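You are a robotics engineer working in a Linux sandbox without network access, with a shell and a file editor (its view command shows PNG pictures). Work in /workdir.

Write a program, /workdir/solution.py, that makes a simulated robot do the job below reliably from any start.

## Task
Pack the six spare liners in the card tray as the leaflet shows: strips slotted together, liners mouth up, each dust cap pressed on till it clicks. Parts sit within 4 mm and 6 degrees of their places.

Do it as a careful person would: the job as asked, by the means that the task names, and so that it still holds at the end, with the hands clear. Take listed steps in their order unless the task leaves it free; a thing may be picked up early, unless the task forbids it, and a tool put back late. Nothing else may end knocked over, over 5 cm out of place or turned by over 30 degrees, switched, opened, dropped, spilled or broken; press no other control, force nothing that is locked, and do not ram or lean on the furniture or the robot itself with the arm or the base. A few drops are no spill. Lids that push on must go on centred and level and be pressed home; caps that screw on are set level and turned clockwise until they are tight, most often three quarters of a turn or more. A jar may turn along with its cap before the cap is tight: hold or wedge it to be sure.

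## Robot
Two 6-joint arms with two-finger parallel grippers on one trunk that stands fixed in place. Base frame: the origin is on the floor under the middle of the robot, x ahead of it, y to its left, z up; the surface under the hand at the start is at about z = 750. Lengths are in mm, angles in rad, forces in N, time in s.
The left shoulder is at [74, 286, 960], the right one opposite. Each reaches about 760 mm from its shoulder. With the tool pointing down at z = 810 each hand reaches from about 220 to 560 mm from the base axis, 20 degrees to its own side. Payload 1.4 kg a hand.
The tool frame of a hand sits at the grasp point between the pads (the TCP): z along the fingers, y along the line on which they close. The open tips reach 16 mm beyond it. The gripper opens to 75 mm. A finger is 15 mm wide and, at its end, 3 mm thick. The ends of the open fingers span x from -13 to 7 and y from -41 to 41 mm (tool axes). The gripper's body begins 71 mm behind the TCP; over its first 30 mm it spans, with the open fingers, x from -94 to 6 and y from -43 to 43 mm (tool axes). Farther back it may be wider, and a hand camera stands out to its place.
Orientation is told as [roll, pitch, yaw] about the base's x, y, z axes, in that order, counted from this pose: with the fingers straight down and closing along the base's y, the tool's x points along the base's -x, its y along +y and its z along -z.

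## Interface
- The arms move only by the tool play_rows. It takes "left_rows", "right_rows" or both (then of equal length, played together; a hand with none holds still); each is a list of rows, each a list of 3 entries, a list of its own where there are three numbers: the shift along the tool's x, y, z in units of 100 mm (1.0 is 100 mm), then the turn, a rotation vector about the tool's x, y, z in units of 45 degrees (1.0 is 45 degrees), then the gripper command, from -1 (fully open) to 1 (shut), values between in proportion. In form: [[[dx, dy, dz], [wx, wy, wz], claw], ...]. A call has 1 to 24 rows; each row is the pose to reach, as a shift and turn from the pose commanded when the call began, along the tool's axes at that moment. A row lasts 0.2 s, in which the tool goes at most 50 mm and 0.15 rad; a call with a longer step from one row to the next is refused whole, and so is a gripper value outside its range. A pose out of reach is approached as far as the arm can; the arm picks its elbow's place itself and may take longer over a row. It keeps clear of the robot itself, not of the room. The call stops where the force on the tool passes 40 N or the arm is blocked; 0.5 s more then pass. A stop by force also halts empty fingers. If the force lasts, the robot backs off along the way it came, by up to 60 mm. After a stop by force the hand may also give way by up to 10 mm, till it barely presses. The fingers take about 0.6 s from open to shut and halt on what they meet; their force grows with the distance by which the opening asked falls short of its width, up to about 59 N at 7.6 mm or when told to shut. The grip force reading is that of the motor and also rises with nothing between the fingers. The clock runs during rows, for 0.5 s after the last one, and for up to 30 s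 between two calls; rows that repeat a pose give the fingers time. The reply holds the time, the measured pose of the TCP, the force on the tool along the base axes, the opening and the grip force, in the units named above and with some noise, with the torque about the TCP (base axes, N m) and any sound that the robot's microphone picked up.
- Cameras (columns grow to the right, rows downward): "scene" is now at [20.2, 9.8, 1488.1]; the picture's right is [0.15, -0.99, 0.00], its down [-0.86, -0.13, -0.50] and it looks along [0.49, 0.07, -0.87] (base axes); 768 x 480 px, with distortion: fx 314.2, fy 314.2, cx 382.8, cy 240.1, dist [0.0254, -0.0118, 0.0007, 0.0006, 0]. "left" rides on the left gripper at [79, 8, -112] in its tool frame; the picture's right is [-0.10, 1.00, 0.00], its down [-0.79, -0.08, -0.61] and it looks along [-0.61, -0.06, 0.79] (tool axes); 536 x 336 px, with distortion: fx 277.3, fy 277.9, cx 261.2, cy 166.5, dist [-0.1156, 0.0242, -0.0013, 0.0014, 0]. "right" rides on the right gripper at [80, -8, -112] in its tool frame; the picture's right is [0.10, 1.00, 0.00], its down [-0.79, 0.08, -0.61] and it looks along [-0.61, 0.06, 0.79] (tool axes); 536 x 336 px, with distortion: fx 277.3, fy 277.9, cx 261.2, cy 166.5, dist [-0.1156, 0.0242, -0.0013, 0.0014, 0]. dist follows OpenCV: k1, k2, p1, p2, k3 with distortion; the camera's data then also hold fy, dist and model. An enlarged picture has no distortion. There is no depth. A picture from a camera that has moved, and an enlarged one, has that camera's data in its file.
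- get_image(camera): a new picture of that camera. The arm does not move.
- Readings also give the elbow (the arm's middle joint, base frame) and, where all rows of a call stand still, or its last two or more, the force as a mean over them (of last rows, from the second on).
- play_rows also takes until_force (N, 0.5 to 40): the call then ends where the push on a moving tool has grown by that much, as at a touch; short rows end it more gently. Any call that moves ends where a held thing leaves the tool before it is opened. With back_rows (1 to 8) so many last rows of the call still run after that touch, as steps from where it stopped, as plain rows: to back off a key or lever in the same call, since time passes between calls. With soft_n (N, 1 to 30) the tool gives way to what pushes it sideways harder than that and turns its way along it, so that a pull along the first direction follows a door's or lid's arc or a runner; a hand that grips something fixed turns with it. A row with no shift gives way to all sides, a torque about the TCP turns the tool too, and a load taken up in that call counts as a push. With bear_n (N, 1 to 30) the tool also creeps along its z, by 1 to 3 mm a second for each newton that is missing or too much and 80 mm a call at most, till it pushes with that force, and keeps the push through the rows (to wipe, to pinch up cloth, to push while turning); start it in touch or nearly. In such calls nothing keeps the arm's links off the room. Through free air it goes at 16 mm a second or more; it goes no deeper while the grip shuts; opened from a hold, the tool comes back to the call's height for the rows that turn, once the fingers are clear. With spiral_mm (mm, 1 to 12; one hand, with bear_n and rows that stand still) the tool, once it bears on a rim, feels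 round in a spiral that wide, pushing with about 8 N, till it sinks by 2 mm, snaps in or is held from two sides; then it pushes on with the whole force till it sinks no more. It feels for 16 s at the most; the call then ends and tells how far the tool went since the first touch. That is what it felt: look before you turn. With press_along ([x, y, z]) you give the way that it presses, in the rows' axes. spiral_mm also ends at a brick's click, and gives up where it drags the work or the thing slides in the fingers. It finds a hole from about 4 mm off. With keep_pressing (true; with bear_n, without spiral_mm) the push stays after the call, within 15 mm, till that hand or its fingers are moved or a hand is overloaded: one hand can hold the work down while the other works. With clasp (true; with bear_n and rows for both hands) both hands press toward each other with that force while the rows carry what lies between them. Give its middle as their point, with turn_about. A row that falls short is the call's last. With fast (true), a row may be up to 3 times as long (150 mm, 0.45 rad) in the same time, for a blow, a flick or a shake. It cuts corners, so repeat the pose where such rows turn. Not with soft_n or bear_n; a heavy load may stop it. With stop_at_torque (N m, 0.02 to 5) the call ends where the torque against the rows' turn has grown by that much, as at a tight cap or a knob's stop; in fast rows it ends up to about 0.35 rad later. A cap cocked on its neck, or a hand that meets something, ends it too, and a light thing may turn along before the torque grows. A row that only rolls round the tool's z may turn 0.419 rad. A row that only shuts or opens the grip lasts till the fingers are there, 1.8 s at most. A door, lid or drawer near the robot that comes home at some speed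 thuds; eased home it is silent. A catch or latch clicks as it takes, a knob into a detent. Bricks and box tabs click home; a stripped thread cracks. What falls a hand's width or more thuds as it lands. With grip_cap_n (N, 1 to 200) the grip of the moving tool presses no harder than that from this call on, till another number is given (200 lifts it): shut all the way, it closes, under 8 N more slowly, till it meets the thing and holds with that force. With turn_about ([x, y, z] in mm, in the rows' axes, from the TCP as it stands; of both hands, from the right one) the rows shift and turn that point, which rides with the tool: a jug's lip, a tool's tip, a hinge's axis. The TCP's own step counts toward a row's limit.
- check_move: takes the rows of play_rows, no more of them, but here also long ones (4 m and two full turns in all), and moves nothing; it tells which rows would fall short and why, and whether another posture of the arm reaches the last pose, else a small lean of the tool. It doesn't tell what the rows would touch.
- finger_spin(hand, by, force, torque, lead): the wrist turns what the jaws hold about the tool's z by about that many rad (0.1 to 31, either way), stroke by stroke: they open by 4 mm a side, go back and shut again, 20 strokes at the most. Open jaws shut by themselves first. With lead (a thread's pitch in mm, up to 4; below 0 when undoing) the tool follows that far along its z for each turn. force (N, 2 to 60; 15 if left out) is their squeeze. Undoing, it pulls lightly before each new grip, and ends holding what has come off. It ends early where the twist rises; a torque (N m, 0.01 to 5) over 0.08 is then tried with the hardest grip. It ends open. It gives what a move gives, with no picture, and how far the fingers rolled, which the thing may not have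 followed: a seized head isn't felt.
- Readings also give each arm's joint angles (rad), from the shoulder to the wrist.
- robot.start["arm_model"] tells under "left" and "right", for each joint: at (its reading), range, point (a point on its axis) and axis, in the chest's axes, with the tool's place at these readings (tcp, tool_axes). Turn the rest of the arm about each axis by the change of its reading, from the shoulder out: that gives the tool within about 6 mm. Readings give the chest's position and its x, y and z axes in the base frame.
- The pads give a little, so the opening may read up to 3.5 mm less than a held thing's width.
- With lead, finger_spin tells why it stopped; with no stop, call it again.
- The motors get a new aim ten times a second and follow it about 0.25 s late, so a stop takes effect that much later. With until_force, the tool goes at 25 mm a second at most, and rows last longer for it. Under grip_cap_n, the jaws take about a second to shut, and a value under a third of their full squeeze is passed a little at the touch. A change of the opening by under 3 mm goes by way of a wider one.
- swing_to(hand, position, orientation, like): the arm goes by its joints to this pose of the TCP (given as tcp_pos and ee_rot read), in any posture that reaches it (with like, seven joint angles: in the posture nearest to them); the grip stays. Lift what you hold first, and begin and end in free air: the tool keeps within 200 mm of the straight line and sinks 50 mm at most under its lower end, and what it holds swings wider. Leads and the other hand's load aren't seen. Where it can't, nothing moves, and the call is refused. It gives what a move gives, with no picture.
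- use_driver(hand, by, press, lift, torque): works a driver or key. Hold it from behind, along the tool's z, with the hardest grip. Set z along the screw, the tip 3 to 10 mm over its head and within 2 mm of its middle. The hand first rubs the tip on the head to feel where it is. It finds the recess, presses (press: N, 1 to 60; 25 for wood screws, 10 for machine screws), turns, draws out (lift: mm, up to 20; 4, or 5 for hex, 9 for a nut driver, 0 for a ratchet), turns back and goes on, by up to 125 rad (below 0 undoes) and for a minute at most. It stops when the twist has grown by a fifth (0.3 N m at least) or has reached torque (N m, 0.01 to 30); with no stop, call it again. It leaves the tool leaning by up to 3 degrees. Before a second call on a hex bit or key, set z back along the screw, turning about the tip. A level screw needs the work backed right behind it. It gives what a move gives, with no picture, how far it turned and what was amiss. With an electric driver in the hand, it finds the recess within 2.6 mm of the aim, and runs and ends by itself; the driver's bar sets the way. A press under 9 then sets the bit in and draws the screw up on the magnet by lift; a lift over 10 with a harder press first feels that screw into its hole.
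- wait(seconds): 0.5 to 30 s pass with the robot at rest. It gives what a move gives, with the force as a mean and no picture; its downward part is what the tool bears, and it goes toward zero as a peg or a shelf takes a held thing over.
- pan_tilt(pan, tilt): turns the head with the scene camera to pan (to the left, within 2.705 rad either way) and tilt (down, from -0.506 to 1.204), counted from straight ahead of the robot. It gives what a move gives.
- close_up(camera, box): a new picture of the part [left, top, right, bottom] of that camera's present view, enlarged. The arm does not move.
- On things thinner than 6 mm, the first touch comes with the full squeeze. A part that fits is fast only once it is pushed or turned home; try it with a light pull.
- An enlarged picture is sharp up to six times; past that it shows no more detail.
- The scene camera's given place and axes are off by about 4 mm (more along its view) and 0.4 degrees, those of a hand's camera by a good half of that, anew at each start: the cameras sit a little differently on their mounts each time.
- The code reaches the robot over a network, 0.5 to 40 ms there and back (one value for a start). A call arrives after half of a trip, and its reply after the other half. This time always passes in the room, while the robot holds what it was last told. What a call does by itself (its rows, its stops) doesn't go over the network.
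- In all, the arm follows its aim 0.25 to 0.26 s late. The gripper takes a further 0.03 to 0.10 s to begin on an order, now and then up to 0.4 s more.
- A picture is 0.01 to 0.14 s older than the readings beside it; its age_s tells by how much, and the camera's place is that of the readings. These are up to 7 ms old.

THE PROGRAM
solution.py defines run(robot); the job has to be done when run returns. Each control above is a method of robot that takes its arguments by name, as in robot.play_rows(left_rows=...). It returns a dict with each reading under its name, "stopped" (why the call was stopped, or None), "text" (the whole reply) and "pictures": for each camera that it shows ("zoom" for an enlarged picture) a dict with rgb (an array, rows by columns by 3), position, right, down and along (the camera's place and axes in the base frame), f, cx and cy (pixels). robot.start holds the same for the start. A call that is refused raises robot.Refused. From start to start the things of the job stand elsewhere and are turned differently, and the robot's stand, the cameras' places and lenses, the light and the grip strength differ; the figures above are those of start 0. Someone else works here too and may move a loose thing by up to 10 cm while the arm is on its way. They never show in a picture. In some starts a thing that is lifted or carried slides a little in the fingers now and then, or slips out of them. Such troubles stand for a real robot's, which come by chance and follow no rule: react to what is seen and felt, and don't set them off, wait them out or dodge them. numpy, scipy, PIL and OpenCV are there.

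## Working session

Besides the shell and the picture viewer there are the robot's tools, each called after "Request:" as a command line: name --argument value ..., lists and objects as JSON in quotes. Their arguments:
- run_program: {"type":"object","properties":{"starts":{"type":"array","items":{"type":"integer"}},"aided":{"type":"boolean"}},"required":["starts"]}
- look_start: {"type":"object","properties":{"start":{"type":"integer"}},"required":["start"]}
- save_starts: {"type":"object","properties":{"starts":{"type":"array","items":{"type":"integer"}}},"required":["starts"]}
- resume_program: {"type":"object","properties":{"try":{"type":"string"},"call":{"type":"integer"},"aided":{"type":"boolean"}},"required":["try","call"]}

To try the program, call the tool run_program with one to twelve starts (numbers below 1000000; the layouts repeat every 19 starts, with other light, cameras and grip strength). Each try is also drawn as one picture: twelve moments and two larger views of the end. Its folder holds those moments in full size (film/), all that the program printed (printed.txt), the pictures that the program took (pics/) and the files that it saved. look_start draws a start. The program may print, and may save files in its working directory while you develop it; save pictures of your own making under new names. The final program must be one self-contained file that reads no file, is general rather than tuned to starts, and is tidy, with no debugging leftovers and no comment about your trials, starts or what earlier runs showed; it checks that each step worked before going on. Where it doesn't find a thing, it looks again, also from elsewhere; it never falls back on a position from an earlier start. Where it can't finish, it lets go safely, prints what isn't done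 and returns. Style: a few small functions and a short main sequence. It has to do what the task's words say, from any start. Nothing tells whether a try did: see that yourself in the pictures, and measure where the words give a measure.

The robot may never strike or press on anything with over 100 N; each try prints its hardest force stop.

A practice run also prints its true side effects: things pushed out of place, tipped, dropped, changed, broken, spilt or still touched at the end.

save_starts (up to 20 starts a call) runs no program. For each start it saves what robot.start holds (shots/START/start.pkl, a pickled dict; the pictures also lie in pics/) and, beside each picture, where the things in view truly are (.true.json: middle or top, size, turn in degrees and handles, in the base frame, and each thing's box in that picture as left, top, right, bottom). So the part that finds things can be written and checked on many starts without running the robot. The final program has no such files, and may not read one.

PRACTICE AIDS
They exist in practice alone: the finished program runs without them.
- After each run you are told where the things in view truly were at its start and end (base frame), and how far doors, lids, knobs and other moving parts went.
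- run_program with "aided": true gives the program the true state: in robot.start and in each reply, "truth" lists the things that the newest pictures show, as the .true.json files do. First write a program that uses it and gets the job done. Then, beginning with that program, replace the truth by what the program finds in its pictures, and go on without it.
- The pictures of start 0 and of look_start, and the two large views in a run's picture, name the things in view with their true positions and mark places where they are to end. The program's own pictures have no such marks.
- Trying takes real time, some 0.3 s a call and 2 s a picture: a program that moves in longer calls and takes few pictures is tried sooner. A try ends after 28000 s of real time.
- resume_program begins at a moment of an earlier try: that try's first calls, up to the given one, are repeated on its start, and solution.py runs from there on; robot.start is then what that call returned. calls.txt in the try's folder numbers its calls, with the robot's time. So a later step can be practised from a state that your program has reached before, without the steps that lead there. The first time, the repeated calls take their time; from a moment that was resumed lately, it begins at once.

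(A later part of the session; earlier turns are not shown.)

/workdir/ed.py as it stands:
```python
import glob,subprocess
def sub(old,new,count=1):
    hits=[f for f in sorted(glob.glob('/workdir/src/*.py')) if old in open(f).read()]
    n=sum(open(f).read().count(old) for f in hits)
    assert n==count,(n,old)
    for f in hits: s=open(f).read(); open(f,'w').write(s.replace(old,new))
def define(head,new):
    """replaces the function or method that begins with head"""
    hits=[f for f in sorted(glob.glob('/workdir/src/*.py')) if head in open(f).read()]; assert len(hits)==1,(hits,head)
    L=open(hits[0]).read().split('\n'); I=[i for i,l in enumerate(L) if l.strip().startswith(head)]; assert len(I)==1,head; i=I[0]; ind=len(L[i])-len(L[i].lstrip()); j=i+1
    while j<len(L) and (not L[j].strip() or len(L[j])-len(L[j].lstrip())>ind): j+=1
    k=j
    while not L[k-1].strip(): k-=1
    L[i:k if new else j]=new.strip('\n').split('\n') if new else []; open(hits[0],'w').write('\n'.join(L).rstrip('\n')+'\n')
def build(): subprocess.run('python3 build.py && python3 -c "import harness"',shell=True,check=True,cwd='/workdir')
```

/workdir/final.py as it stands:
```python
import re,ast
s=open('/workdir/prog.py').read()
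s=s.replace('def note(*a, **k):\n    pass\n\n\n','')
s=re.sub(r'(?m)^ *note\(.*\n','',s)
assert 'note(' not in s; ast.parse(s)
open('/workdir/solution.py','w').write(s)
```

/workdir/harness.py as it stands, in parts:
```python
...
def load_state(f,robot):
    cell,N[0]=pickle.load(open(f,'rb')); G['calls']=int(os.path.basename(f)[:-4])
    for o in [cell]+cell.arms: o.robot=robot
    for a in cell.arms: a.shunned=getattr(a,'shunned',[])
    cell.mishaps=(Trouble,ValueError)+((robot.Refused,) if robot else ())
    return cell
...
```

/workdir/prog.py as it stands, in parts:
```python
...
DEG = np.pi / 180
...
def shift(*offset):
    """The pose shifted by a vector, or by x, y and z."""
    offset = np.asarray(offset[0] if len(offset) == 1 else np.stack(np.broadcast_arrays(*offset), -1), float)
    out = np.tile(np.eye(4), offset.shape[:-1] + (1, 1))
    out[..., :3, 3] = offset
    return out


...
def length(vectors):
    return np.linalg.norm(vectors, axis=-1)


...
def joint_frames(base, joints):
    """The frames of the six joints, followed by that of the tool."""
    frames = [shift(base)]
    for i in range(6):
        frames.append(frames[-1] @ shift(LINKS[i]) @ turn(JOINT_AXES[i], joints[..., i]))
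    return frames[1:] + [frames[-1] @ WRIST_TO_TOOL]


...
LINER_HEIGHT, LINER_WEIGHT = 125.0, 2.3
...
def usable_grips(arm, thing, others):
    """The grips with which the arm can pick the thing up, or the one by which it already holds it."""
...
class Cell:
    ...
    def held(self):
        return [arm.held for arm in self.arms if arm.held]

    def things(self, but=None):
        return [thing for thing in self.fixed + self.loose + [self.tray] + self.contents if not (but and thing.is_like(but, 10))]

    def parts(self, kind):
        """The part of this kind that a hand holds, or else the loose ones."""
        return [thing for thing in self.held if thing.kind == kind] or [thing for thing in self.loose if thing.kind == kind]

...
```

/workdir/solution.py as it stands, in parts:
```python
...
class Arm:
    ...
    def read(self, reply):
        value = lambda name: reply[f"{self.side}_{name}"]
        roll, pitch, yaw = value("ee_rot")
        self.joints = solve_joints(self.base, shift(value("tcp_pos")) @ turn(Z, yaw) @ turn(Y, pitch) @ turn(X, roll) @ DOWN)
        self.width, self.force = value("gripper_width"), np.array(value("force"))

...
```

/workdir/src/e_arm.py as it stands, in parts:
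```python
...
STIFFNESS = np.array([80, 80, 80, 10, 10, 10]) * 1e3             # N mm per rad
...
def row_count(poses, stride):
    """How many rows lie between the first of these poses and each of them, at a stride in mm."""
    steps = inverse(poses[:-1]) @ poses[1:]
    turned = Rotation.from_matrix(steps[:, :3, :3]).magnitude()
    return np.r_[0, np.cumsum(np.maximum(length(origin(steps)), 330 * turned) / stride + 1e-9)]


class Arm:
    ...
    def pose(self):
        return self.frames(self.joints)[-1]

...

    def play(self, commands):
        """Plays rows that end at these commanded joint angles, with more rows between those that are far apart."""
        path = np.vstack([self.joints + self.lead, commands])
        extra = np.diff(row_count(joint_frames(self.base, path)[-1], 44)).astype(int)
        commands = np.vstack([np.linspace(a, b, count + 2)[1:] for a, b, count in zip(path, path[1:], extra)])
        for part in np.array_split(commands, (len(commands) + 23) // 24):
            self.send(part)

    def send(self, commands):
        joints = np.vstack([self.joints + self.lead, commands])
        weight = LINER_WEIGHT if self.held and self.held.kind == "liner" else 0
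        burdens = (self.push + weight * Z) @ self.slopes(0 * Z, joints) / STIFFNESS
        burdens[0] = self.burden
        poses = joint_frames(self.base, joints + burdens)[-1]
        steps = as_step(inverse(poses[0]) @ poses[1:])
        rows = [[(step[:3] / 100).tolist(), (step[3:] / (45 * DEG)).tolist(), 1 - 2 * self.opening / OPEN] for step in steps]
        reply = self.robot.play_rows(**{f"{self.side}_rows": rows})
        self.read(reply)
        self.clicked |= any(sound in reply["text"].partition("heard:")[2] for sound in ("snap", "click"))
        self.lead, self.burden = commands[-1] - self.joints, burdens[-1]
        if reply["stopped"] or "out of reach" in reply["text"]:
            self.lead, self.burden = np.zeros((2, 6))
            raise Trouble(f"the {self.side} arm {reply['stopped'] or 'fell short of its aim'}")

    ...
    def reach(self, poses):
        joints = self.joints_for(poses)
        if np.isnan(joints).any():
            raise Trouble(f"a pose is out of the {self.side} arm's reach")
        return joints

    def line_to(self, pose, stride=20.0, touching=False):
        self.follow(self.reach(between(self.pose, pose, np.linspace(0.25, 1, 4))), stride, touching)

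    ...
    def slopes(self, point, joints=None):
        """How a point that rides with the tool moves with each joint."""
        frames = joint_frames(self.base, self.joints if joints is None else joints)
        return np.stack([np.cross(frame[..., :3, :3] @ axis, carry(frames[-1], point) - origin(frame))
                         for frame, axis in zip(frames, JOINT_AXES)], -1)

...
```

Request:
run_program --starts '[212,213,214,215,216,217,218,219,220,221,222,223]'

```text
start 212: the program ran to its end; ended at 1164 s after 562 calls; force stops 0; side effects: none; picture: runs/059_start212/film.png
truly, at the start (base frame, mm): brown card tray middle [446.0, 33.0, 777.0], turned -89.0 degrees; long card strip middle [560.0, -220.0, 789.0], turned -90.0 degrees; short card strip middle [470.0, -220.0, 789.0], turned -90.0 degrees; short card strip middle [515.0, -220.0, 789.0], turned -90.0 degrees; spare glass liner middle [291.0, 37.0, 812.0], turned 177.0 degrees; spare glass liner middle [302.0, 342.0, 812.0], turned -174.0 degrees; spare glass liner middle [318.0, 224.0, 812.0], turned -145.0 degrees; spare glass liner middle [698.0, 388.0, 812.0], turned -136.0 degrees; spare glass liner middle [586.0, 70.0, 812.0], turned -116.0 degrees; yellow dust cap middle [267.0, -46.0, 758.0], turned -11.0 degrees; yellow dust cap middle [447.0, -374.0, 758.0], turned 19.0 degrees; yellow dust cap middle [333.0, -240.0, 758.0], turned -100.0 degrees; yellow dust cap middle [594.0, -74.0, 758.0], turned -48.0 degrees; yellow dust cap middle [307.0, -124.0, 758.0], turned 64.0 degrees; yellow dust cap middle [316.0, -307.0, 758.0], turned -159.0 degrees
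truly, at the end (base frame, mm): brown card tray middle [436.0, 27.0, 777.0], turned -88.0 degrees; long card strip middle [436.0, 27.0, 787.0], turned -88.0 degrees; short card strip middle [435.0, 60.0, 787.0], turned -179.0 degrees; short card strip middle [437.0, -6.0, 787.0], turned -178.0 degrees; spare glass liner middle [399.0, 93.0, 816.0], turned 42.0 degrees; spare glass liner middle [405.0, -37.0, 816.0], turned 60.0 degrees; spare glass liner middle [401.0, 27.0, 816.0], turned -158.0 degrees; spare glass liner middle [465.0, 95.0, 816.0], turned 113.0 degrees; spare glass liner middle [471.0, -37.0, 816.0], turned 166.0 degrees; spare glass liner middle [467.0, 28.0, 816.0], turned -124.0 degrees; yellow dust cap middle [399.0, 93.0, 877.0], turned -99.0 degrees; yellow dust cap middle [401.0, 27.0, 877.0], turned 20.0 degrees; yellow dust cap middle [471.0, -37.0, 877.0], turned -128.0 degrees; yellow dust cap middle [405.0, -37.0, 877.0], turned -122.0 degrees; yellow dust cap middle [465.0, 95.0, 877.0], turned 95.0 degrees; yellow dust cap middle [467.0, 28.0, 877.0], turned 159.0 degrees
The tray is packed.

start 213: the program ran to its end; ended at 532 s after 273 calls; force stops 0; side effects: lt short is still touched; picture: runs/059_start213/film.png
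truly, at the start (base frame, mm): brown card tray middle [511.0, 54.0, 777.0], turned 7.0 degrees; long card strip middle [660.0, -120.0, 789.0], turned -90.0 degrees; short card strip middle [570.0, -120.0, 789.0], turned -90.0 degrees; short card strip middle [615.0, -120.0, 789.0], turned -90.0 degrees; spare glass liner middle [399.0, 220.0, 812.0], turned -1.0 degrees; spare glass liner middle [394.0, 302.0, 812.0], turned -82.0 degrees; spare glass liner middle [534.0, 358.0, 818.0], turned -90.0 degrees; spare glass liner middle [717.0, 403.0, 812.0], turned -147.0 degrees; spare glass liner middle [654.0, 239.0, 812.0], turned -110.0 degrees; spare glass liner middle [431.0, 389.0, 812.0], turned -74.0 degrees; yellow dust cap middle [703.0, 87.0, 758.0], turned 85.0 degrees; yellow dust cap middle [451.0, -90.0, 758.0], turned -95.0 degrees; yellow dust cap middle [469.0, -309.0, 758.0], turned 165.0 degrees; yellow dust cap middle [522.0, 186.0, 758.0], turned 142.0 degrees; yellow dust cap middle [425.0, -155.0, 758.0], turned -155.0 degrees; yellow dust cap middle [546.0, -247.0, 758.0], turned 80.0 degrees
truly, at the end (base frame, mm): brown card tray middle [458.0, 64.0, 777.0], turned -11.0 degrees; long card strip middle [458.0, 65.0, 787.0], turned 169.0 degrees; short card strip middle [490.0, 59.0, 787.0], turned -102.0 degrees; short card strip middle [626.0, -102.0, 878.0], turned -92.0 degrees; spare glass liner middle [399.0, 220.0, 812.0], turned -1.0 degrees; spare glass liner middle [394.0, 302.0, 812.0], turned -82.0 degrees; spare glass liner middle [534.0, 358.0, 818.0], turned -90.0 degrees; spare glass liner middle [717.0, 403.0, 812.0], turned -147.0 degrees; spare glass liner middle [654.0, 239.0, 812.0], turned -110.0 degrees;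 spare glass liner middle [431.0, 389.0, 812.0], turned -74.0 degrees; yellow dust cap middle [703.0, 87.0, 758.0], turned 85.0 degrees; yellow dust cap middle [451.0, -90.0, 758.0], turned -95.0 degrees; yellow dust cap middle [469.0, -309.0, 758.0], turned 165.0 degrees; yellow dust cap middle [522.0, 186.0, 758.0], turned 142.0 degrees; yellow dust cap middle [425.0, -155.0, 758.0], turned -155.0 degrees; yellow dust cap middle [546.0, -247.0, 758.0], turned 80.0 degrees
Setback: row 1 steps farther than a row can; nothing moved.
Setback: row 1 steps farther than a row can; nothing moved.
Setback: row 1 steps farther than a row can; nothing moved.
Setback: row 1 steps farther than a row can; nothing moved.
Setback: row 1 steps farther than a row can; nothing moved.
Giving up: row 1 steps farther than a row can; nothing moved. Not done: 1 x short strip, 6 x liner, 6 x cap.

start 214: the program ran to its end; ended at 1315 s after 624 calls; force stops 0; side effects: none; picture: runs/059_start214/film.png
truly, at the start (base frame, mm): brown card tray middle [457.0, 80.0, 777.0], turned 79.0 degrees; long card strip middle [560.0, -220.0, 789.0], turned -90.0 degrees; short card strip middle [470.0, -220.0, 789.0], turned -90.0 degrees; short card strip middle [515.0, -220.0, 789.0], turned -90.0 degrees; spare glass liner middle [328.0, 435.0, 812.0], turned 3.0 degrees; spare glass liner middle [301.0, 162.0, 812.0], turned 111.0 degrees; spare glass liner middle [279.0, 77.0, 812.0], turned 179.0 degrees; spare glass liner middle [296.0, 247.0, 812.0], turned -171.0 degrees; spare glass liner middle [625.0, 369.0, 812.0], turned 66.0 degrees; spare glass liner middle [630.0, 248.0, 805.0], turned 163.0 degrees; yellow dust cap middle [407.0, -108.0,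 758.0], turned -90.0 degrees; yellow dust cap middle [392.0, -353.0, 758.0], turned 17.0 degrees; yellow dust cap middle [274.0, -243.0, 758.0], turned -55.0 degrees; yellow dust cap middle [540.0, -389.0, 758.0], turned -78.0 degrees; yellow dust cap middle [338.0, -107.0, 758.0], turned 160.0 degrees; yellow dust cap middle [351.0, -231.0, 758.0], turned -46.0 degrees
truly, at the end (base frame, mm): brown card tray middle [443.0, 81.0, 777.0], turned 77.0 degrees; long card strip middle [443.0, 81.0, 787.0], turned -103.0 degrees; short card strip middle [451.0, 112.0, 787.0], turned 167.0 degrees; short card strip middle [436.0, 49.0, 787.0], turned 167.0 degrees; spare glass liner middle [472.0, 73.0, 816.0], turned -8.0 degrees; spare glass liner middle [487.0, 137.0, 816.0], turned 142.0 degrees; spare glass liner middle [410.0, 89.0, 816.0], turned -117.0 degrees; spare glass liner middle [396.0, 26.0, 816.0], turned 71.0 degrees; spare glass liner middle [459.0, 10.0, 816.0], turned -8.0 degrees; spare glass liner middle [427.0, 153.0, 816.0], turned 148.0 degrees; yellow dust cap middle [427.0, 153.0, 877.0], turned -14.0 degrees; yellow dust cap middle [410.0, 89.0, 877.0], turned 168.0 degrees; yellow dust cap middle [396.0, 26.0, 877.0], turned 111.0 degrees; yellow dust cap middle [459.0, 10.0, 877.0], turned -63.0 degrees; yellow dust cap middle [487.0, 137.0, 877.0], turned 56.0 degrees; yellow dust cap middle [472.0, 73.0, 877.0], turned 74.0 degrees
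The tray is packed.

start 215: the program ran to its end; ended at 1109 s after 535 calls; force stops 0; side effects: none; picture: runs/059_start215/film.png
truly, at the start (base frame, mm): brown card tray middle [412.0, 41.0, 777.0], turned -155.0 degrees; long card strip middle [560.0, -270.0, 789.0], turned -90.0 degrees; short card strip middle [470.0, -270.0, 789.0], turned -90.0 degrees; short card strip middle [515.0, -270.0, 789.0], turned -90.0 degrees; spare glass liner middle [306.0, 250.0, 812.0], turned -59.0 degrees; spare glass liner middle [434.0, 290.0, 818.0], turned -90.0 degrees; spare glass liner middle [338.0, 390.0, 812.0], turned 23.0 degrees; spare glass liner middle [526.0, 495.0, 812.0], turned 136.0 degrees; spare glass liner middle [693.0, 351.0, 812.0], turned -3.0 degrees; spare glass liner middle [599.0, 14.0, 812.0], turned -99.0 degrees; yellow dust cap middle [350.0, -266.0, 758.0], turned -135.0 degrees; yellow dust cap middle [324.0, -110.0, 758.0], turned 35.0 degrees; yellow dust cap middle [307.0, -361.0, 758.0], turned 98.0 degrees; yellow dust cap middle [342.0, -194.0, 758.0], turned 175.0 degrees; yellow dust cap middle [519.0, -149.0, 758.0], turned 1.0 degrees; yellow dust cap middle [702.0, -223.0, 758.0], turned 126.0 degrees
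truly, at the end (base frame, mm): brown card tray middle [406.0, 36.0, 777.0], turned -160.0 degrees; long card strip middle [406.0, 36.0, 787.0], turned -160.0 degrees; short card strip middle [436.0, 47.0, 787.0], turned -70.0 degrees; short card strip middle [376.0, 25.0, 787.0], turned 110.0 degrees; spare glass liner middle [333.0, 44.0, 816.0], turned -147.0 degrees; spare glass liner middle [359.0, -15.0, 816.0], turned -102.0 degrees; spare glass liner middle [393.0, 68.0, 816.0], turned -29.0 degrees; spare glass liner middle [454.0, 90.0, 816.0], turned 116.0 degrees; spare glass liner middle [479.0, 28.0, 816.0], turned -29.0 degrees; spare glass liner middle [418.0, 5.0, 816.0], turned -65.0 degrees; yellow dust cap middle [479.0, 28.0, 877.0], turned -159.0 degrees; yellow dust cap middle [333.0, 44.0, 877.0], turned 116.0 degrees; yellow dust cap middle [454.0, 90.0, 877.0], turned -137.0 degrees; yellow dust cap middle [393.0, 68.0, 877.0], turned 120.0 degrees; yellow dust cap middle [418.0, 5.0, 877.0], turned 81.0 degrees; yellow dust cap middle [359.0, -15.0, 877.0], turned -109.0 degrees
The tray is packed.

start 216: the program ran to its end; ended at 1209 s after 577 calls; force stops 0; side effects: none; picture: runs/059_start216/film.png
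truly, at the start (base frame, mm): brown card tray middle [445.0, 60.0, 777.0], turned -90.0 degrees; long card strip middle [560.0, -220.0, 789.0], turned -90.0 degrees; short card strip middle [470.0, -220.0, 789.0], turned -90.0 degrees; short card strip middle [515.0, -220.0, 789.0], turned -90.0 degrees; spare glass liner middle [632.0, 429.0, 812.0], turned 47.0 degrees; spare glass liner middle [470.0, 532.0, 812.0], turned 118.0 degrees; spare glass liner middle [309.0, 179.0, 812.0], turned 14.0 degrees; spare glass liner middle [313.0, 297.0, 812.0], turned -128.0 degrees; spare glass liner middle [574.0, 104.0, 813.0], turned 89.0 degrees; spare glass liner middle [624.0, 149.0, 778.0], turned 42.0 degrees; yellow dust cap middle [414.0, -101.0, 758.0], turned -110.0 degrees; yellow dust cap middle [276.0, -204.0, 758.0], turned 154.0 degrees; yellow dust cap middle [362.0, -215.0, 758.0], turned -106.0 degrees; yellow dust cap middle [308.0, -93.0, 758.0], turned -92.0 degrees; yellow dust cap middle [305.0, 85.0, 758.0], turned -27.0 degrees; yellow dust cap middle [365.0, -364.0, 758.0], turned -110.0 degrees
truly, at the end (base frame, mm): brown card tray middle [448.0, 61.0, 777.0], turned -93.0 degrees; long card strip middle [448.0, 61.0, 787.0], turned -93.0 degrees; short card strip middle [450.0, 93.0, 787.0], turned 177.0 degrees; short card strip middle [447.0, 28.0, 787.0], turned 177.0 degrees; spare glass liner middle [475.0, -8.0, 816.0], turned 14.0 degrees; spare glass liner middle [410.0, -2.0, 816.0], turned 10.0 degrees; spare glass liner middle [414.0, 62.0, 816.0], turned -78.0 degrees; spare glass liner middle [483.0, 126.0, 816.0], turned -95.0 degrees; spare glass liner middle [481.0, 59.0, 816.0], turned 72.0 degrees; spare glass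 liner middle [418.0, 129.0, 816.0], turned -60.0 degrees; yellow dust cap middle [481.0, 59.0, 877.0], turned -67.0 degrees; yellow dust cap middle [475.0, -8.0, 877.0], turned -103.0 degrees; yellow dust cap middle [410.0, -2.0, 877.0], turned -49.0 degrees; yellow dust cap middle [483.0, 126.0, 877.0], turned 176.0 degrees; yellow dust cap middle [418.0, 129.0, 877.0], turned 121.0 degrees; yellow dust cap middle [414.0, 62.0, 877.0], turned -67.0 degrees
The tray is packed.

start 217: the program ran to its end; ended at 1220 s after 593 calls; force stops 0; side effects: none; picture: runs/059_start217/film.png
truly, at the start (base frame, mm): brown card tray middle [410.0, 13.0, 777.0], turned 90.0 degrees; long card strip middle [610.0, -220.0, 789.0], turned -90.0 degrees; short card strip middle [520.0, -220.0, 789.0], turned -90.0 degrees; short card strip middle [565.0, -220.0, 789.0], turned -90.0 degrees; spare glass liner middle [353.0, 362.0, 812.0], turned -102.0 degrees; spare glass liner middle [565.0, 89.0, 812.0], turned 97.0 degrees; spare glass liner middle [423.0, 167.0, 812.0], turned 7.0 degrees; spare glass liner middle [382.0, 273.0, 812.0], turned 32.0 degrees; spare glass liner middle [401.0, 508.0, 812.0], turned -144.0 degrees; spare glass liner middle [720.0, 402.0, 812.0], turned 153.0 degrees; yellow dust cap middle [433.0, -138.0, 758.0], turned 37.0 degrees; yellow dust cap middle [529.0, -103.0, 758.0], turned 48.0 degrees; yellow dust cap middle [435.0, -403.0, 758.0], turned -114.0 degrees; yellow dust cap middle [548.0, -13.0, 758.0], turned 38.0 degrees; yellow dust cap middle [712.0, -196.0, 758.0], turned 92.0 degrees; yellow dust cap middle [325.0, -200.0, 758.0], turned -7.0 degrees
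truly, at the end (base frame, mm): brown card tray middle [410.0, 7.0, 777.0], turned 87.0 degrees; long card strip middle [409.0, 6.0, 787.0], turned -93.0 degrees; short card strip middle [411.0, 39.0, 787.0], turned 177.0 degrees; short card strip middle [408.0, -26.0, 787.0], turned 177.0 degrees; spare glass liner middle [379.0, 74.0, 816.0], turned 152.0 degrees; spare glass liner middle [440.0, -61.0, 816.0], turned 48.0 degrees; spare glass liner middle [372.0, -58.0, 816.0], turned -101.0 degrees; spare glass liner middle [376.0, 10.0, 816.0], turned -75.0 degrees; spare glass liner middle [445.0, 69.0, 816.0], turned 85.0 degrees; spare glass liner middle [442.0, 3.0, 816.0], turned 90.0 degrees; yellow dust cap middle [376.0, 10.0, 877.0], turned -41.0 degrees; yellow dust cap middle [442.0, 3.0, 877.0], turned 60.0 degrees; yellow dust cap middle [379.0, 74.0, 877.0], turned -26.0 degrees; yellow dust cap middle [440.0, -61.0, 877.0], turned -56.0 degrees; yellow dust cap middle [372.0, -58.0, 877.0], turned -178.0 degrees; yellow dust cap middle [445.0, 69.0, 877.0], turned -69.0 degrees
The tray is packed.

start 218: the program ran to its end; ended at 1211 s after 599 calls; force stops 0; side effects: none; picture: runs/059_start218/film.png
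truly, at the start (base frame, mm): brown card tray middle [371.0, 138.0, 777.0], turned 90.0 degrees; long card strip middle [510.0, -170.0, 789.0], turned -90.0 degrees; short card strip middle [420.0, -170.0, 789.0], turned -90.0 degrees; short card strip middle [465.0, -170.0, 789.0], turned -90.0 degrees; spare glass liner middle [264.0, 376.0, 812.0], turned 169.0 degrees; spare glass liner middle [246.0, 163.0, 812.0], turned 75.0 degrees; spare glass liner middle [641.0, 453.0, 812.0], turned -152.0 degrees; spare glass liner middle [466.0, 390.0, 818.0], turned -90.0 degrees; spare glass liner middle [466.0, 308.0, 818.0], turned -90.0 degrees; yellow dust cap middle [325.0, -156.0, 758.0], turned 19.0 degrees; yellow dust cap middle [467.0, -15.0, 758.0], turned -54.0 degrees; yellow dust cap middle [348.0, -38.0, 758.0], turned -167.0 degrees; yellow dust cap middle [534.0, 102.0, 758.0], turned -16.0 degrees; yellow dust cap middle [323.0, -278.0, 758.0], turned -67.0 degrees; yellow dust cap middle [557.0, 26.0, 758.0], turned -163.0 degrees; leaflet middle [730.0, 110.0, 883.0], turned -97.0 degrees
truly, at the end (base frame, mm): brown card tray middle [372.0, 130.0, 777.0], turned 91.0 degrees; long card strip middle [372.0, 130.0, 787.0], turned -89.0 degrees; short card strip middle [372.0, 162.0, 787.0], turned -179.0 degrees; short card strip middle [373.0, 97.0, 787.0], turned -179.0 degrees; spare glass liner middle [405.0, 196.0, 816.0], turned -176.0 degrees; spare glass liner middle [340.0, 128.0, 816.0], turned 34.0 degrees; spare glass liner middle [338.0, 196.0, 816.0], turned 137.0 degrees; spare glass liner middle [406.0, 63.0, 816.0], turned 163.0 degrees; spare glass liner middle [406.0, 131.0, 816.0], turned 166.0 degrees; spare glass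 liner middle [338.0, 63.0, 816.0], turned -74.0 degrees; yellow dust cap middle [340.0, 128.0, 877.0], turned -40.0 degrees; yellow dust cap middle [406.0, 131.0, 877.0], turned -8.0 degrees; yellow dust cap middle [405.0, 196.0, 877.0], turned 150.0 degrees; yellow dust cap middle [338.0, 196.0, 877.0], turned 15.0 degrees; yellow dust cap middle [406.0, 63.0, 877.0], turned 38.0 degrees; yellow dust cap middle [338.0, 63.0, 877.0], turned -162.0 degrees
Setback: a cap is not where it was.
The tray is packed.

start 219: the program ran to its end; ended at 1580 s after 770 calls; force stops 0; side effects: none; picture: runs/059_start219/film.png
truly, at the start (base frame, mm): brown card tray middle [383.0, 145.0, 777.0], turned -178.0 degrees; long card strip middle [560.0, -120.0, 789.0], turned -90.0 degrees; short card strip middle [470.0, -120.0, 789.0], turned -90.0 degrees; short card strip middle [515.0, -120.0, 789.0], turned -90.0 degrees; spare glass liner middle [385.0, 609.0, 812.0], turned -11.0 degrees; spare glass liner middle [289.0, 367.0, 812.0], turned 179.0 degrees; spare glass liner middle [432.0, 250.0, 809.0], turned 111.0 degrees; spare glass liner middle [585.0, 508.0, 813.0], turned -158.0 degrees; spare glass liner middle [322.0, 493.0, 812.0], turned 42.0 degrees; spare glass liner middle [550.0, 216.0, 779.0], turned -164.0 degrees; yellow dust cap middle [334.0, 277.0, 758.0], turned -95.0 degrees; yellow dust cap middle [372.0, -22.0, 758.0], turned 82.0 degrees; yellow dust cap middle [441.0, -3.0, 758.0], turned 150.0 degrees; yellow dust cap middle [529.0, 83.0, 758.0], turned 93.0 degrees; yellow dust cap middle [350.0, -163.0, 758.0], turned -143.0 degrees; yellow dust cap middle [343.0, -259.0, 758.0], turned -143.0 degrees
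truly, at the end (base frame, mm): brown card tray middle [368.0, 150.0, 777.0], turned -176.0 degrees; long card strip middle [368.0, 150.0, 787.0], turned -176.0 degrees; short card strip middle [401.0, 152.0, 787.0], turned -86.0 degrees; short card strip middle [335.0, 148.0, 787.0], turned -86.0 degrees; spare glass liner middle [432.0, 185.0, 816.0], turned -10.0 degrees; spare glass liner middle [304.0, 113.0, 816.0], turned 52.0 degrees; spare glass liner middle [364.0, 183.0, 816.0], turned 146.0 degrees; spare glass liner middle [434.0, 122.0, 816.0], turned 107.0 degrees; spare glass liner middle [372.0, 119.0, 816.0], turned -28.0 degrees; spare glass liner middle [299.0, 179.0, 816.0], turned -108.0 degrees; yellow dust cap middle [299.0, 179.0, 877.0], turned 136.0 degrees; yellow dust cap middle [432.0, 185.0, 877.0], turned 26.0 degrees; yellow dust cap middle [364.0, 183.0, 877.0], turned 96.0 degrees; yellow dust cap middle [434.0, 122.0, 877.0], turned 37.0 degrees; yellow dust cap middle [304.0, 113.0, 877.0], turned -153.0 degrees; yellow dust cap middle [372.0, 119.0, 877.0], turned -138.0 degrees
Setback: the left arm fell short of its aim.
Setback: the left arm fell short of its aim.
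The tray is packed.

start 220: the program ran to its end; ended at 1381 s after 673 calls; force stops 0; side effects: none; picture: runs/059_start220/film.png
truly, at the start (base frame, mm): brown card tray middle [477.0, 127.0, 777.0], turned -2.0 degrees; long card strip middle [560.0, -170.0, 789.0], turned -90.0 degrees; short card strip middle [470.0, -170.0, 789.0], turned -90.0 degrees; short card strip middle [515.0, -170.0, 789.0], turned -90.0 degrees; spare glass liner middle [315.0, 305.0, 812.0], turned -115.0 degrees; spare glass liner middle [434.0, 390.0, 818.0], turned -90.0 degrees; spare glass liner middle [514.0, 590.0, 812.0], turned 98.0 degrees; spare glass liner middle [609.0, 526.0, 812.0], turned 120.0 degrees; spare glass liner middle [309.0, 192.0, 812.0], turned 130.0 degrees; spare glass liner middle [638.0, 325.0, 799.0], turned 91.0 degrees; yellow dust cap middle [490.0, -20.0, 758.0], turned 171.0 degrees; yellow dust cap middle [322.0, -256.0, 758.0], turned -133.0 degrees; yellow dust cap middle [310.0, 84.0, 758.0], turned 31.0 degrees; yellow dust cap middle [289.0, -103.0, 758.0], turned -101.0 degrees; yellow dust cap middle [424.0, -33.0, 758.0], turned -126.0 degrees; yellow dust cap middle [653.0, -194.0, 758.0], turned 150.0 degrees
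truly, at the end (base frame, mm): brown card tray middle [471.0, 122.0, 777.0], turned -2.0 degrees; long card strip middle [471.0, 122.0, 787.0], turned 178.0 degrees; short card strip middle [503.0, 121.0, 787.0], turned -92.0 degrees; short card strip middle [438.0, 123.0, 787.0], turned -92.0 degrees; spare glass liner middle [469.0, 155.0, 816.0], turned 139.0 degrees; spare glass liner middle [468.0, 87.0, 816.0], turned -2.0 degrees; spare glass liner middle [538.0, 152.0, 816.0], turned 38.0 degrees; spare glass liner middle [534.0, 90.0, 816.0], turned 43.0 degrees; spare glass liner middle [403.0, 92.0, 816.0], turned 145.0 degrees; spare glass liner middle [409.0, 156.0, 816.0], turned 43.0 degrees; yellow dust cap middle [469.0, 155.0, 877.0], turned 170.0 degrees; yellow dust cap middle [468.0, 87.0, 877.0], turned -31.0 degrees; yellow dust cap middle [534.0, 90.0, 877.0], turned 89.0 degrees; yellow dust cap middle [409.0, 156.0, 877.0], turned 77.0 degrees; yellow dust cap middle [538.0, 152.0, 877.0], turned -157.0 degrees; yellow dust cap middle [403.0, 92.0, 877.0], turned -152.0 degrees
The tray is packed.

start 221: the program ran to its end; ended at 1424 s after 694 calls; force stops 0; side effects: none; picture: runs/059_start221/film.png
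truly, at the start (base frame, mm): brown card tray middle [479.0, 26.0, 777.0], turned 82.0 degrees; long card strip middle [610.0, -270.0, 789.0], turned -90.0 degrees; short card strip middle [520.0, -270.0, 789.0], turned -90.0 degrees; short card strip middle [565.0, -270.0, 789.0], turned -90.0 degrees; spare glass liner middle [363.0, 362.0, 812.0], turned 133.0 degrees; spare glass liner middle [661.0, 121.0, 812.0], turned 179.0 degrees; spare glass liner middle [311.0, 91.0, 812.0], turned -89.0 degrees; spare glass liner middle [598.0, 472.0, 812.0], turned -88.0 degrees; spare glass liner middle [356.0, 197.0, 812.0], turned -174.0 degrees; spare glass liner middle [700.0, 255.0, 778.0], turned -89.0 degrees; yellow dust cap middle [549.0, -157.0, 758.0], turned 79.0 degrees; yellow dust cap middle [330.0, -209.0, 758.0], turned -163.0 degrees; yellow dust cap middle [440.0, -205.0, 758.0], turned -59.0 degrees; yellow dust cap middle [324.0, -41.0, 758.0], turned -35.0 degrees; yellow dust cap middle [464.0, -453.0, 758.0], turned -169.0 degrees; yellow dust cap middle [502.0, -386.0, 758.0], turned -42.0 degrees
truly, at the end (base frame, mm): brown card tray middle [466.0, 27.0, 777.0], turned 81.0 degrees; long card strip middle [466.0, 27.0, 787.0], turned -99.0 degrees; short card strip middle [471.0, 59.0, 787.0], turned 171.0 degrees; short card strip middle [461.0, -5.0, 787.0], turned 171.0 degrees; spare glass liner middle [507.0, 86.0, 816.0], turned 48.0 degrees; spare glass liner middle [488.0, -45.0, 816.0], turned 140.0 degrees; spare glass liner middle [434.0, 34.0, 816.0], turned -68.0 degrees; spare glass liner middle [496.0, 23.0, 816.0], turned -142.0 degrees; spare glass liner middle [422.0, -29.0, 816.0], turned 88.0 degrees; spare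 glass liner middle [444.0, 96.0, 816.0], turned 138.0 degrees; yellow dust cap middle [422.0, -29.0, 877.0], turned 100.0 degrees; yellow dust cap middle [444.0, 96.0, 877.0], turned -52.0 degrees; yellow dust cap middle [434.0, 34.0, 877.0], turned 6.0 degrees; yellow dust cap middle [507.0, 86.0, 877.0], turned 29.0 degrees; yellow dust cap middle [496.0, 23.0, 877.0], turned -90.0 degrees; yellow dust cap middle [488.0, -45.0, 877.0], turned -7.0 degrees
Setback: a cap is not where it was.
The tray is packed.

start 222: the program ran to its end; ended at 1070 s after 499 calls; force stops 0; side effects: none; picture: runs/059_start222/film.png
truly, at the start (base frame, mm): brown card tray middle [322.0, 21.0, 777.0], turned 174.0 degrees; long card strip middle [510.0, -220.0, 789.0], turned -90.0 degrees; short card strip middle [420.0, -220.0, 789.0], turned -90.0 degrees; short card strip middle [465.0, -220.0, 789.0], turned -90.0 degrees; spare glass liner middle [281.0, 164.0, 812.0], turned 36.0 degrees; spare glass liner middle [485.0, 542.0, 812.0], turned 121.0 degrees; spare glass liner middle [292.0, 312.0, 812.0], turned -175.0 degrees; spare glass liner middle [553.0, 312.0, 812.0], turned 104.0 degrees; spare glass liner middle [592.0, 438.0, 812.0], turned -161.0 degrees; spare glass liner middle [506.0, 115.0, 812.0], turned 149.0 degrees; yellow dust cap middle [267.0, -301.0, 758.0], turned 10.0 degrees; yellow dust cap middle [480.0, -78.0, 758.0], turned -170.0 degrees; yellow dust cap middle [386.0, -113.0, 758.0], turned 169.0 degrees; yellow dust cap middle [350.0, -415.0, 758.0], turned 166.0 degrees; yellow dust cap middle [343.0, -328.0, 758.0], turned -4.0 degrees; yellow dust cap middle [229.0, -209.0, 758.0], turned -165.0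 degrees
truly, at the end (base frame, mm): brown card tray middle [320.0, 5.0, 777.0], turned 173.0 degrees; long card strip middle [320.0, 5.0, 787.0], turned 173.0 degrees; short card strip middle [351.0, 1.0, 787.0], turned -96.0 degrees; short card strip middle [288.0, 9.0, 787.0], turned -96.0 degrees; spare glass liner middle [258.0, 44.0, 816.0], turned 0.0 degrees; spare glass liner middle [255.0, -19.0, 816.0], turned -19.0 degrees; spare glass liner middle [324.0, 37.0, 816.0], turned -152.0 degrees; spare glass liner middle [387.0, 28.0, 816.0], turned 82.0 degrees; spare glass liner middle [378.0, -34.0, 816.0], turned 148.0 degrees; spare glass liner middle [314.0, -30.0, 816.0], turned 172.0 degrees; yellow dust cap middle [258.0, 44.0, 877.0], turned -87.0 degrees; yellow dust cap middle [378.0, -34.0, 877.0], turned -178.0 degrees; yellow dust cap middle [314.0, -30.0, 877.0], turned 163.0 degrees; yellow dust cap middle [387.0, 28.0, 877.0], turned -155.0 degrees; yellow dust cap middle [324.0, 37.0, 877.0], turned 95.0 degrees; yellow dust cap middle [255.0, -19.0, 877.0], turned -170.0 degrees
The tray is packed.

start 223: the program ran to its end; ended at 1445 s after 722 calls; force stops 0; side effects: none; picture: runs/059_start223/film.png
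truly, at the start (base frame, mm): brown card tray middle [453.0, 74.0, 777.0], turned -174.0 degrees; long card strip middle [610.0, -120.0, 789.0], turned -90.0 degrees; short card strip middle [520.0, -120.0, 789.0], turned -90.0 degrees; short card strip middle [565.0, -120.0, 789.0], turned -90.0 degrees; spare glass liner middle [439.0, 212.0, 812.0], turned 9.0 degrees; spare glass liner middle [354.0, 313.0, 812.0], turned -36.0 degrees; spare glass liner middle [384.0, 441.0, 812.0], turned -91.0 degrees; spare glass liner middle [531.0, 219.0, 812.0], turned 121.0 degrees; spare glass liner middle [632.0, 543.0, 813.0], turned -137.0 degrees; yellow dust cap middle [613.0, 133.0, 758.0], turned -63.0 degrees; yellow dust cap middle [328.0, -90.0, 758.0], turned 137.0 degrees; yellow dust cap middle [545.0, -236.0, 758.0], turned 116.0 degrees; yellow dust cap middle [739.0, -128.0, 758.0], turned 147.0 degrees; yellow dust cap middle [369.0, -177.0, 758.0], turned 120.0 degrees; yellow dust cap middle [449.0, -225.0, 758.0], turned 125.0 degrees; small red jug middle [381.0, -789.0, 842.0], turned -70.0 degrees
truly, at the end (base frame, mm): brown card tray middle [441.0, 68.0, 777.0], turned -179.0 degrees; long card strip middle [441.0, 67.0, 787.0], turned -179.0 degrees; short card strip middle [474.0, 68.0, 787.0], turned -89.0 degrees; short card strip middle [408.0, 67.0, 787.0], turned -89.0 degrees; spare glass liner middle [507.0, 38.0, 816.0], turned 9.0 degrees; spare glass liner middle [441.0, 100.0, 816.0], turned -72.0 degrees; spare glass liner middle [374.0, 98.0, 816.0], turned -140.0 degrees; spare glass liner middle [378.0, 36.0, 816.0], turned -86.0 degrees; spare glass liner middle [507.0, 99.0, 816.0], turned 107.0 degrees; spare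 glass liner middle [443.0, 34.0, 816.0], turned 144.0 degrees; yellow dust cap middle [507.0, 38.0, 877.0], turned -62.0 degrees; yellow dust cap middle [507.0, 99.0, 877.0], turned -58.0 degrees; yellow dust cap middle [441.0, 100.0, 877.0], turned 44.0 degrees; yellow dust cap middle [378.0, 36.0, 877.0], turned 165.0 degrees; yellow dust cap middle [374.0, 98.0, 877.0], turned -164.0 degrees; yellow dust cap middle [443.0, 34.0, 877.0], turned 52.0 degrees
Setback: the long strip does not find its grooves.
The tray is packed.
```

```bash
cd /workdir && tail -16 runs/059_start213/calls.txt | tr '\n' ';'; echo; cat > t2.py <<'EOF'
from harness import *
import types
cell=load_state('runs/055_start80/s/'+sorted(os.listdir('runs/055_start80/s'))[0],None); arm=cell.arms[1]
strip=max(cell.parts('short strip'),key=lambda t:t.pose[0,3]); g=usable_grips(arm,strip,cell.things(but=strip))
arm.joints=arm.reach(shift(0,0,40)@strip.pose@g.closing[0]); arm.lead=np.zeros(6); arm.held=None
class Stop(Exception): pass
def rows(**k):
    R=k['right_rows']; P=np.array([[0]*6]+[r[0]+r[1] for r in R]); D=np.diff(P,axis=0)
    print(len(R),'rows; longest step %.0f mm %.3f rad'%(100*length(D[:,:3]).max(),45*DEG*length(D[:,3:]).max())); raise Stop
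arm.robot=types.SimpleNamespace(play_rows=rows)
for pull in (0,5,10):
    arm.burden=(pull*Z)@arm.slopes(0*Z)/STIFFNESS
    try: print(pull,end=' N: '); arm.line_to(shift(0,0,-10)@arm.pose,5)
    except Stop: pass
EOF
python3 t2.py; cat > t.py <<'EOF'
from ed import *
define("def play(self, commands)", '''
    def play(self, commands):
        """Plays rows that end at these commanded joint angles, with more rows between those that are far apart."""
        path = np.vstack([self.joints + self.lead, commands])
        weight = LINER_WEIGHT if self.held and self.held.kind == "liner" else 0
        burdens = np.vstack([self.burden, (self.push + weight * Z) @ self.slopes(0 * Z, commands) / STIFFNESS])
        extra = np.diff(row_count(joint_frames(self.base, path + burdens)[-1], 44)).astype(int)
        stops = np.stack([path, burdens], 1)
        stops = np.vstack([np.linspace(a, b, count + 2)[1:] for a, b, count in zip(stops, stops[1:], extra)])
        for part in np.array_split(stops, (len(stops) + 23) // 24):
            self.send(part[:, 0], part[:, 1])
''')
sub('''    def send(self, commands):
        joints = np.vstack([self.joints + self.lead, commands])
        weight = LINER_WEIGHT if self.held and self.held.kind == "liner" else 0
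        burdens = (self.push + weight * Z) @ self.slopes(0 * Z, joints) / STIFFNESS
        burdens[0] = self.burden
        poses = joint_frames(self.base, joints + burdens)[-1]
''','''    def send(self, commands, burdens):
        poses = joint_frames(self.base, np.vstack([self.joints + self.lead + self.burden, commands + burdens]))[-1]
''')
build()
EOF
python3 t.py; echo after; python3 t2.py; grep -n -A14 'def send' src/e_arm.py
```

```text
251 505.3 s play_rows;252 505.3 s close_up;253 506.9 s play_rows;254 508.6 s play_rows;255 510.4 s play_rows;256 511.9 s play_rows;257 513.5 s play_rows;258 516.2 s play_rows;259 519.0 s play_rows;260 521.5 s play_rows;261 524.1 s play_rows;262 525.7 s play_rows;263 527.3 s play_rows;264 528.9 s play_rows;265 530.5 s play_rows;266 531.9 s play_rows;
0 N: 6 rows; longest step 4 mm 0.003 rad
5 N: 6 rows; longest step 38 mm 0.102 rad
10 N: 6 rows; longest step 74 mm 0.204 rad
after
0 N: 6 rows; longest step 4 mm 0.003 rad
5 N: 6 rows; longest step 38 mm 0.102 rad
10 N: 7 rows; longest step 37 mm 0.102 rad
143:    def send(self, commands, burdens):
144-        poses = joint_frames(self.base, np.vstack([self.joints + self.lead + self.burden, commands + burdens]))[-1]
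145-        steps = as_step(inverse(poses[0]) @ poses[1:])
146-        rows = [[(step[:3] / 100).tolist(), (step[3:] / (45 * DEG)).tolist(), 1 - 2 * self.opening / OPEN] for step in steps]
147-        reply = self.robot.play_rows(**{f"{self.side}_rows": rows})
148-        self.read(reply)
149-        self.clicked |= any(sound in reply["text"].partition("heard:")[2] for sound in ("snap", "click"))
150-        self.lead, self.burden = commands[-1] - self.joints, burdens[-1]
151-        if reply["stopped"] or "out of reach" in reply["text"]:
152-            self.lead, self.burden = np.zeros((2, 6))
153-            raise Trouble(f"the {self.side} arm {reply['stopped'] or 'fell short of its aim'}")
154-
155-    def drive(self, stops, touching):
156-        """Plays a row for each of these joint angles, with the command as far ahead as friction holds the joint back."""
157-        leads = [np.clip(self.lead, -FRICTION, FRICTION)]
```

```bash
cd /workdir && python3 final.py && cp -r src bak/src_060 && cp solution.py bak/solution_060.py && diff bak/solution_059.py solution.py; python3 -c "import ast;ast.parse(open('solution.py').read());print('ok')"; wc solution.py
```

```text
882,888d881
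<         extra = np.diff(row_count(joint_frames(self.base, path)[-1], 44)).astype(int)
<         commands = np.vstack([np.linspace(a, b, count + 2)[1:] for a, b, count in zip(path, path[1:], extra)])
<         for part in np.array_split(commands, (len(commands) + 23) // 24):
<             self.send(part)
< 
<     def send(self, commands):
<         joints = np.vstack([self.joints + self.lead, commands])
890,892c883,891
<         burdens = (self.push + weight * Z) @ self.slopes(0 * Z, joints) / STIFFNESS
<         burdens[0] = self.burden
<         poses = joint_frames(self.base, joints + burdens)[-1]
---
>         burdens = np.vstack([self.burden, (self.push + weight * Z) @ self.slopes(0 * Z, commands) / STIFFNESS])
>         extra = np.diff(row_count(joint_frames(self.base, path + burdens)[-1], 44)).astype(int)
>         stops = np.stack([path, burdens], 1)
>         stops = np.vstack([np.linspace(a, b, count + 2)[1:] for a, b, count in zip(stops, stops[1:], extra)])
>         for part in np.array_split(stops, (len(stops) + 23) // 24):
>             self.send(part[:, 0], part[:, 1])
> 
>     def send(self, commands, burdens):
>         poses = joint_frames(self.base, np.vstack([self.joints + self.lead + self.burden, commands + burdens]))[-1]
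ok
  2184  14078 111553 solution.py
```

```bash
cd /workdir && cmp solution.py bak/solution_060.py && echo same && sed -n 860,915p solution.py && ls | head -50
```

```text
same
                seeming = self.camera(joints, self.errors) @ seen
                slopes, miss = self.camera_slopes(joints, seeming), as_step(inverse(seeming) @ true)
                information, pull = information + slopes.T @ weight @ slopes, pull + slopes.T @ weight @ miss
            self.error_covariance = np.linalg.inv(information)
            self.errors = self.errors + self.error_covariance @ pull

    def look(self, points=None):
        """A view from the hand's camera, enlarged around the points if there are any."""
        seen = None if points is None else carry(inverse(self.camera(self.joints, self.errors)), points)
        picture = self.robot.close_up(camera=self.side, box=self.lens.box_around(seen))["pictures"]["zoom"]
        view = View(picture, self.camera(self.joints, self.errors))
        view.joints, view.tool = self.joints, self.pose
        finger = FINGER + Y * self.width / 2
        for corners in (finger, finger * [1, -1, 1], PALM):
            cv2.fillConvexPoly(view.blind, cv2.convexHull(view.project(carry(view.tool, corners)).astype(np.int32)), 1)
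        return view

    # ---- moving

    def play(self, commands):
        """Plays rows that end at these commanded joint angles, with more rows between those that are far apart."""
        path = np.vstack([self.joints + self.lead, commands])
        weight = LINER_WEIGHT if self.held and self.held.kind == "liner" else 0
        burdens = np.vstack([self.burden, (self.push + weight * Z) @ self.slopes(0 * Z, commands) / STIFFNESS])
        extra = np.diff(row_count(joint_frames(self.base, path + burdens)[-1], 44)).astype(int)
        stops = np.stack([path, burdens], 1)
        stops = np.vstack([np.linspace(a, b, count + 2)[1:] for a, b, count in zip(stops, stops[1:], extra)])
        for part in np.array_split(stops, (len(stops) + 23) // 24):
            self.send(part[:, 0], part[:, 1])

    def send(self, commands, burdens):
        poses = joint_frames(self.base, np.vstack([self.joints + self.lead + self.burden, commands + burdens]))[-1]
        steps = as_step(inverse(poses[0]) @ poses[1:])
        rows = [[(step[:3] / 100).tolist(), (step[3:] / (45 * DEG)).tolist(), 1 - 2 * self.opening / OPEN] for step in steps]
        reply = self.robot.play_rows(**{f"{self.side}_rows": rows})
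        self.read(reply)
        self.clicked |= any(sound in reply["text"].partition("heard:")[2] for sound in ("snap", "click"))
        self.lead, self.burden = commands[-1] - self.joints, burdens[-1]
        if reply["stopped"] or "out of reach" in reply["text"]:
            self.lead, self.burden = np.zeros((2, 6))
            raise Trouble(f"the {self.side} arm {reply['stopped'] or 'fell short of its aim'}")

    def drive(self, stops, touching):
        """Plays a row for each of these joint angles, with the command as far ahead as friction holds the joint back."""
        leads = [np.clip(self.lead, -FRICTION, FRICTION)]
        for move in np.diff(np.vstack([self.joints, stops]), axis=0):
            leads.append(np.clip(leads[-1] + 1.5 * move, -FRICTION, FRICTION))
        for commands in np.array_split(stops + leads[1:], (len(stops) + 23) // 24):
            self.play(commands)
        if not touching:
            self.lead = np.where(np.abs(leads[-1]) < FRICTION, np.clip(self.lead, -FRICTION, FRICTION), leads[-1])

    def follow(self, path, stride=36.0, touching=False):
        """Goes through joint angles, easing in and out."""
        path = np.vstack([self.joints, path])
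        path = np.vstack([np.linspace(a, b, 2 + int(np.abs(b - a).max() / 0.02)) for a, b in zip(path, path[1:])])
__pycache__
bak
build.py
capstat.py
colour_test.py
dev.py
ed.py
exp_strip.py
final.py
fit0.py
harness.py
hd.py
kin.py
layouts.py
lg
maps.py
mont.py
pics
plan_test.py
prog.py
replay.py
runs
shots
show.py
sm
solution.py
src
start0
stripstat.py
survey_test.py
t.py
t2.py
v
vis.py
whole.py
```

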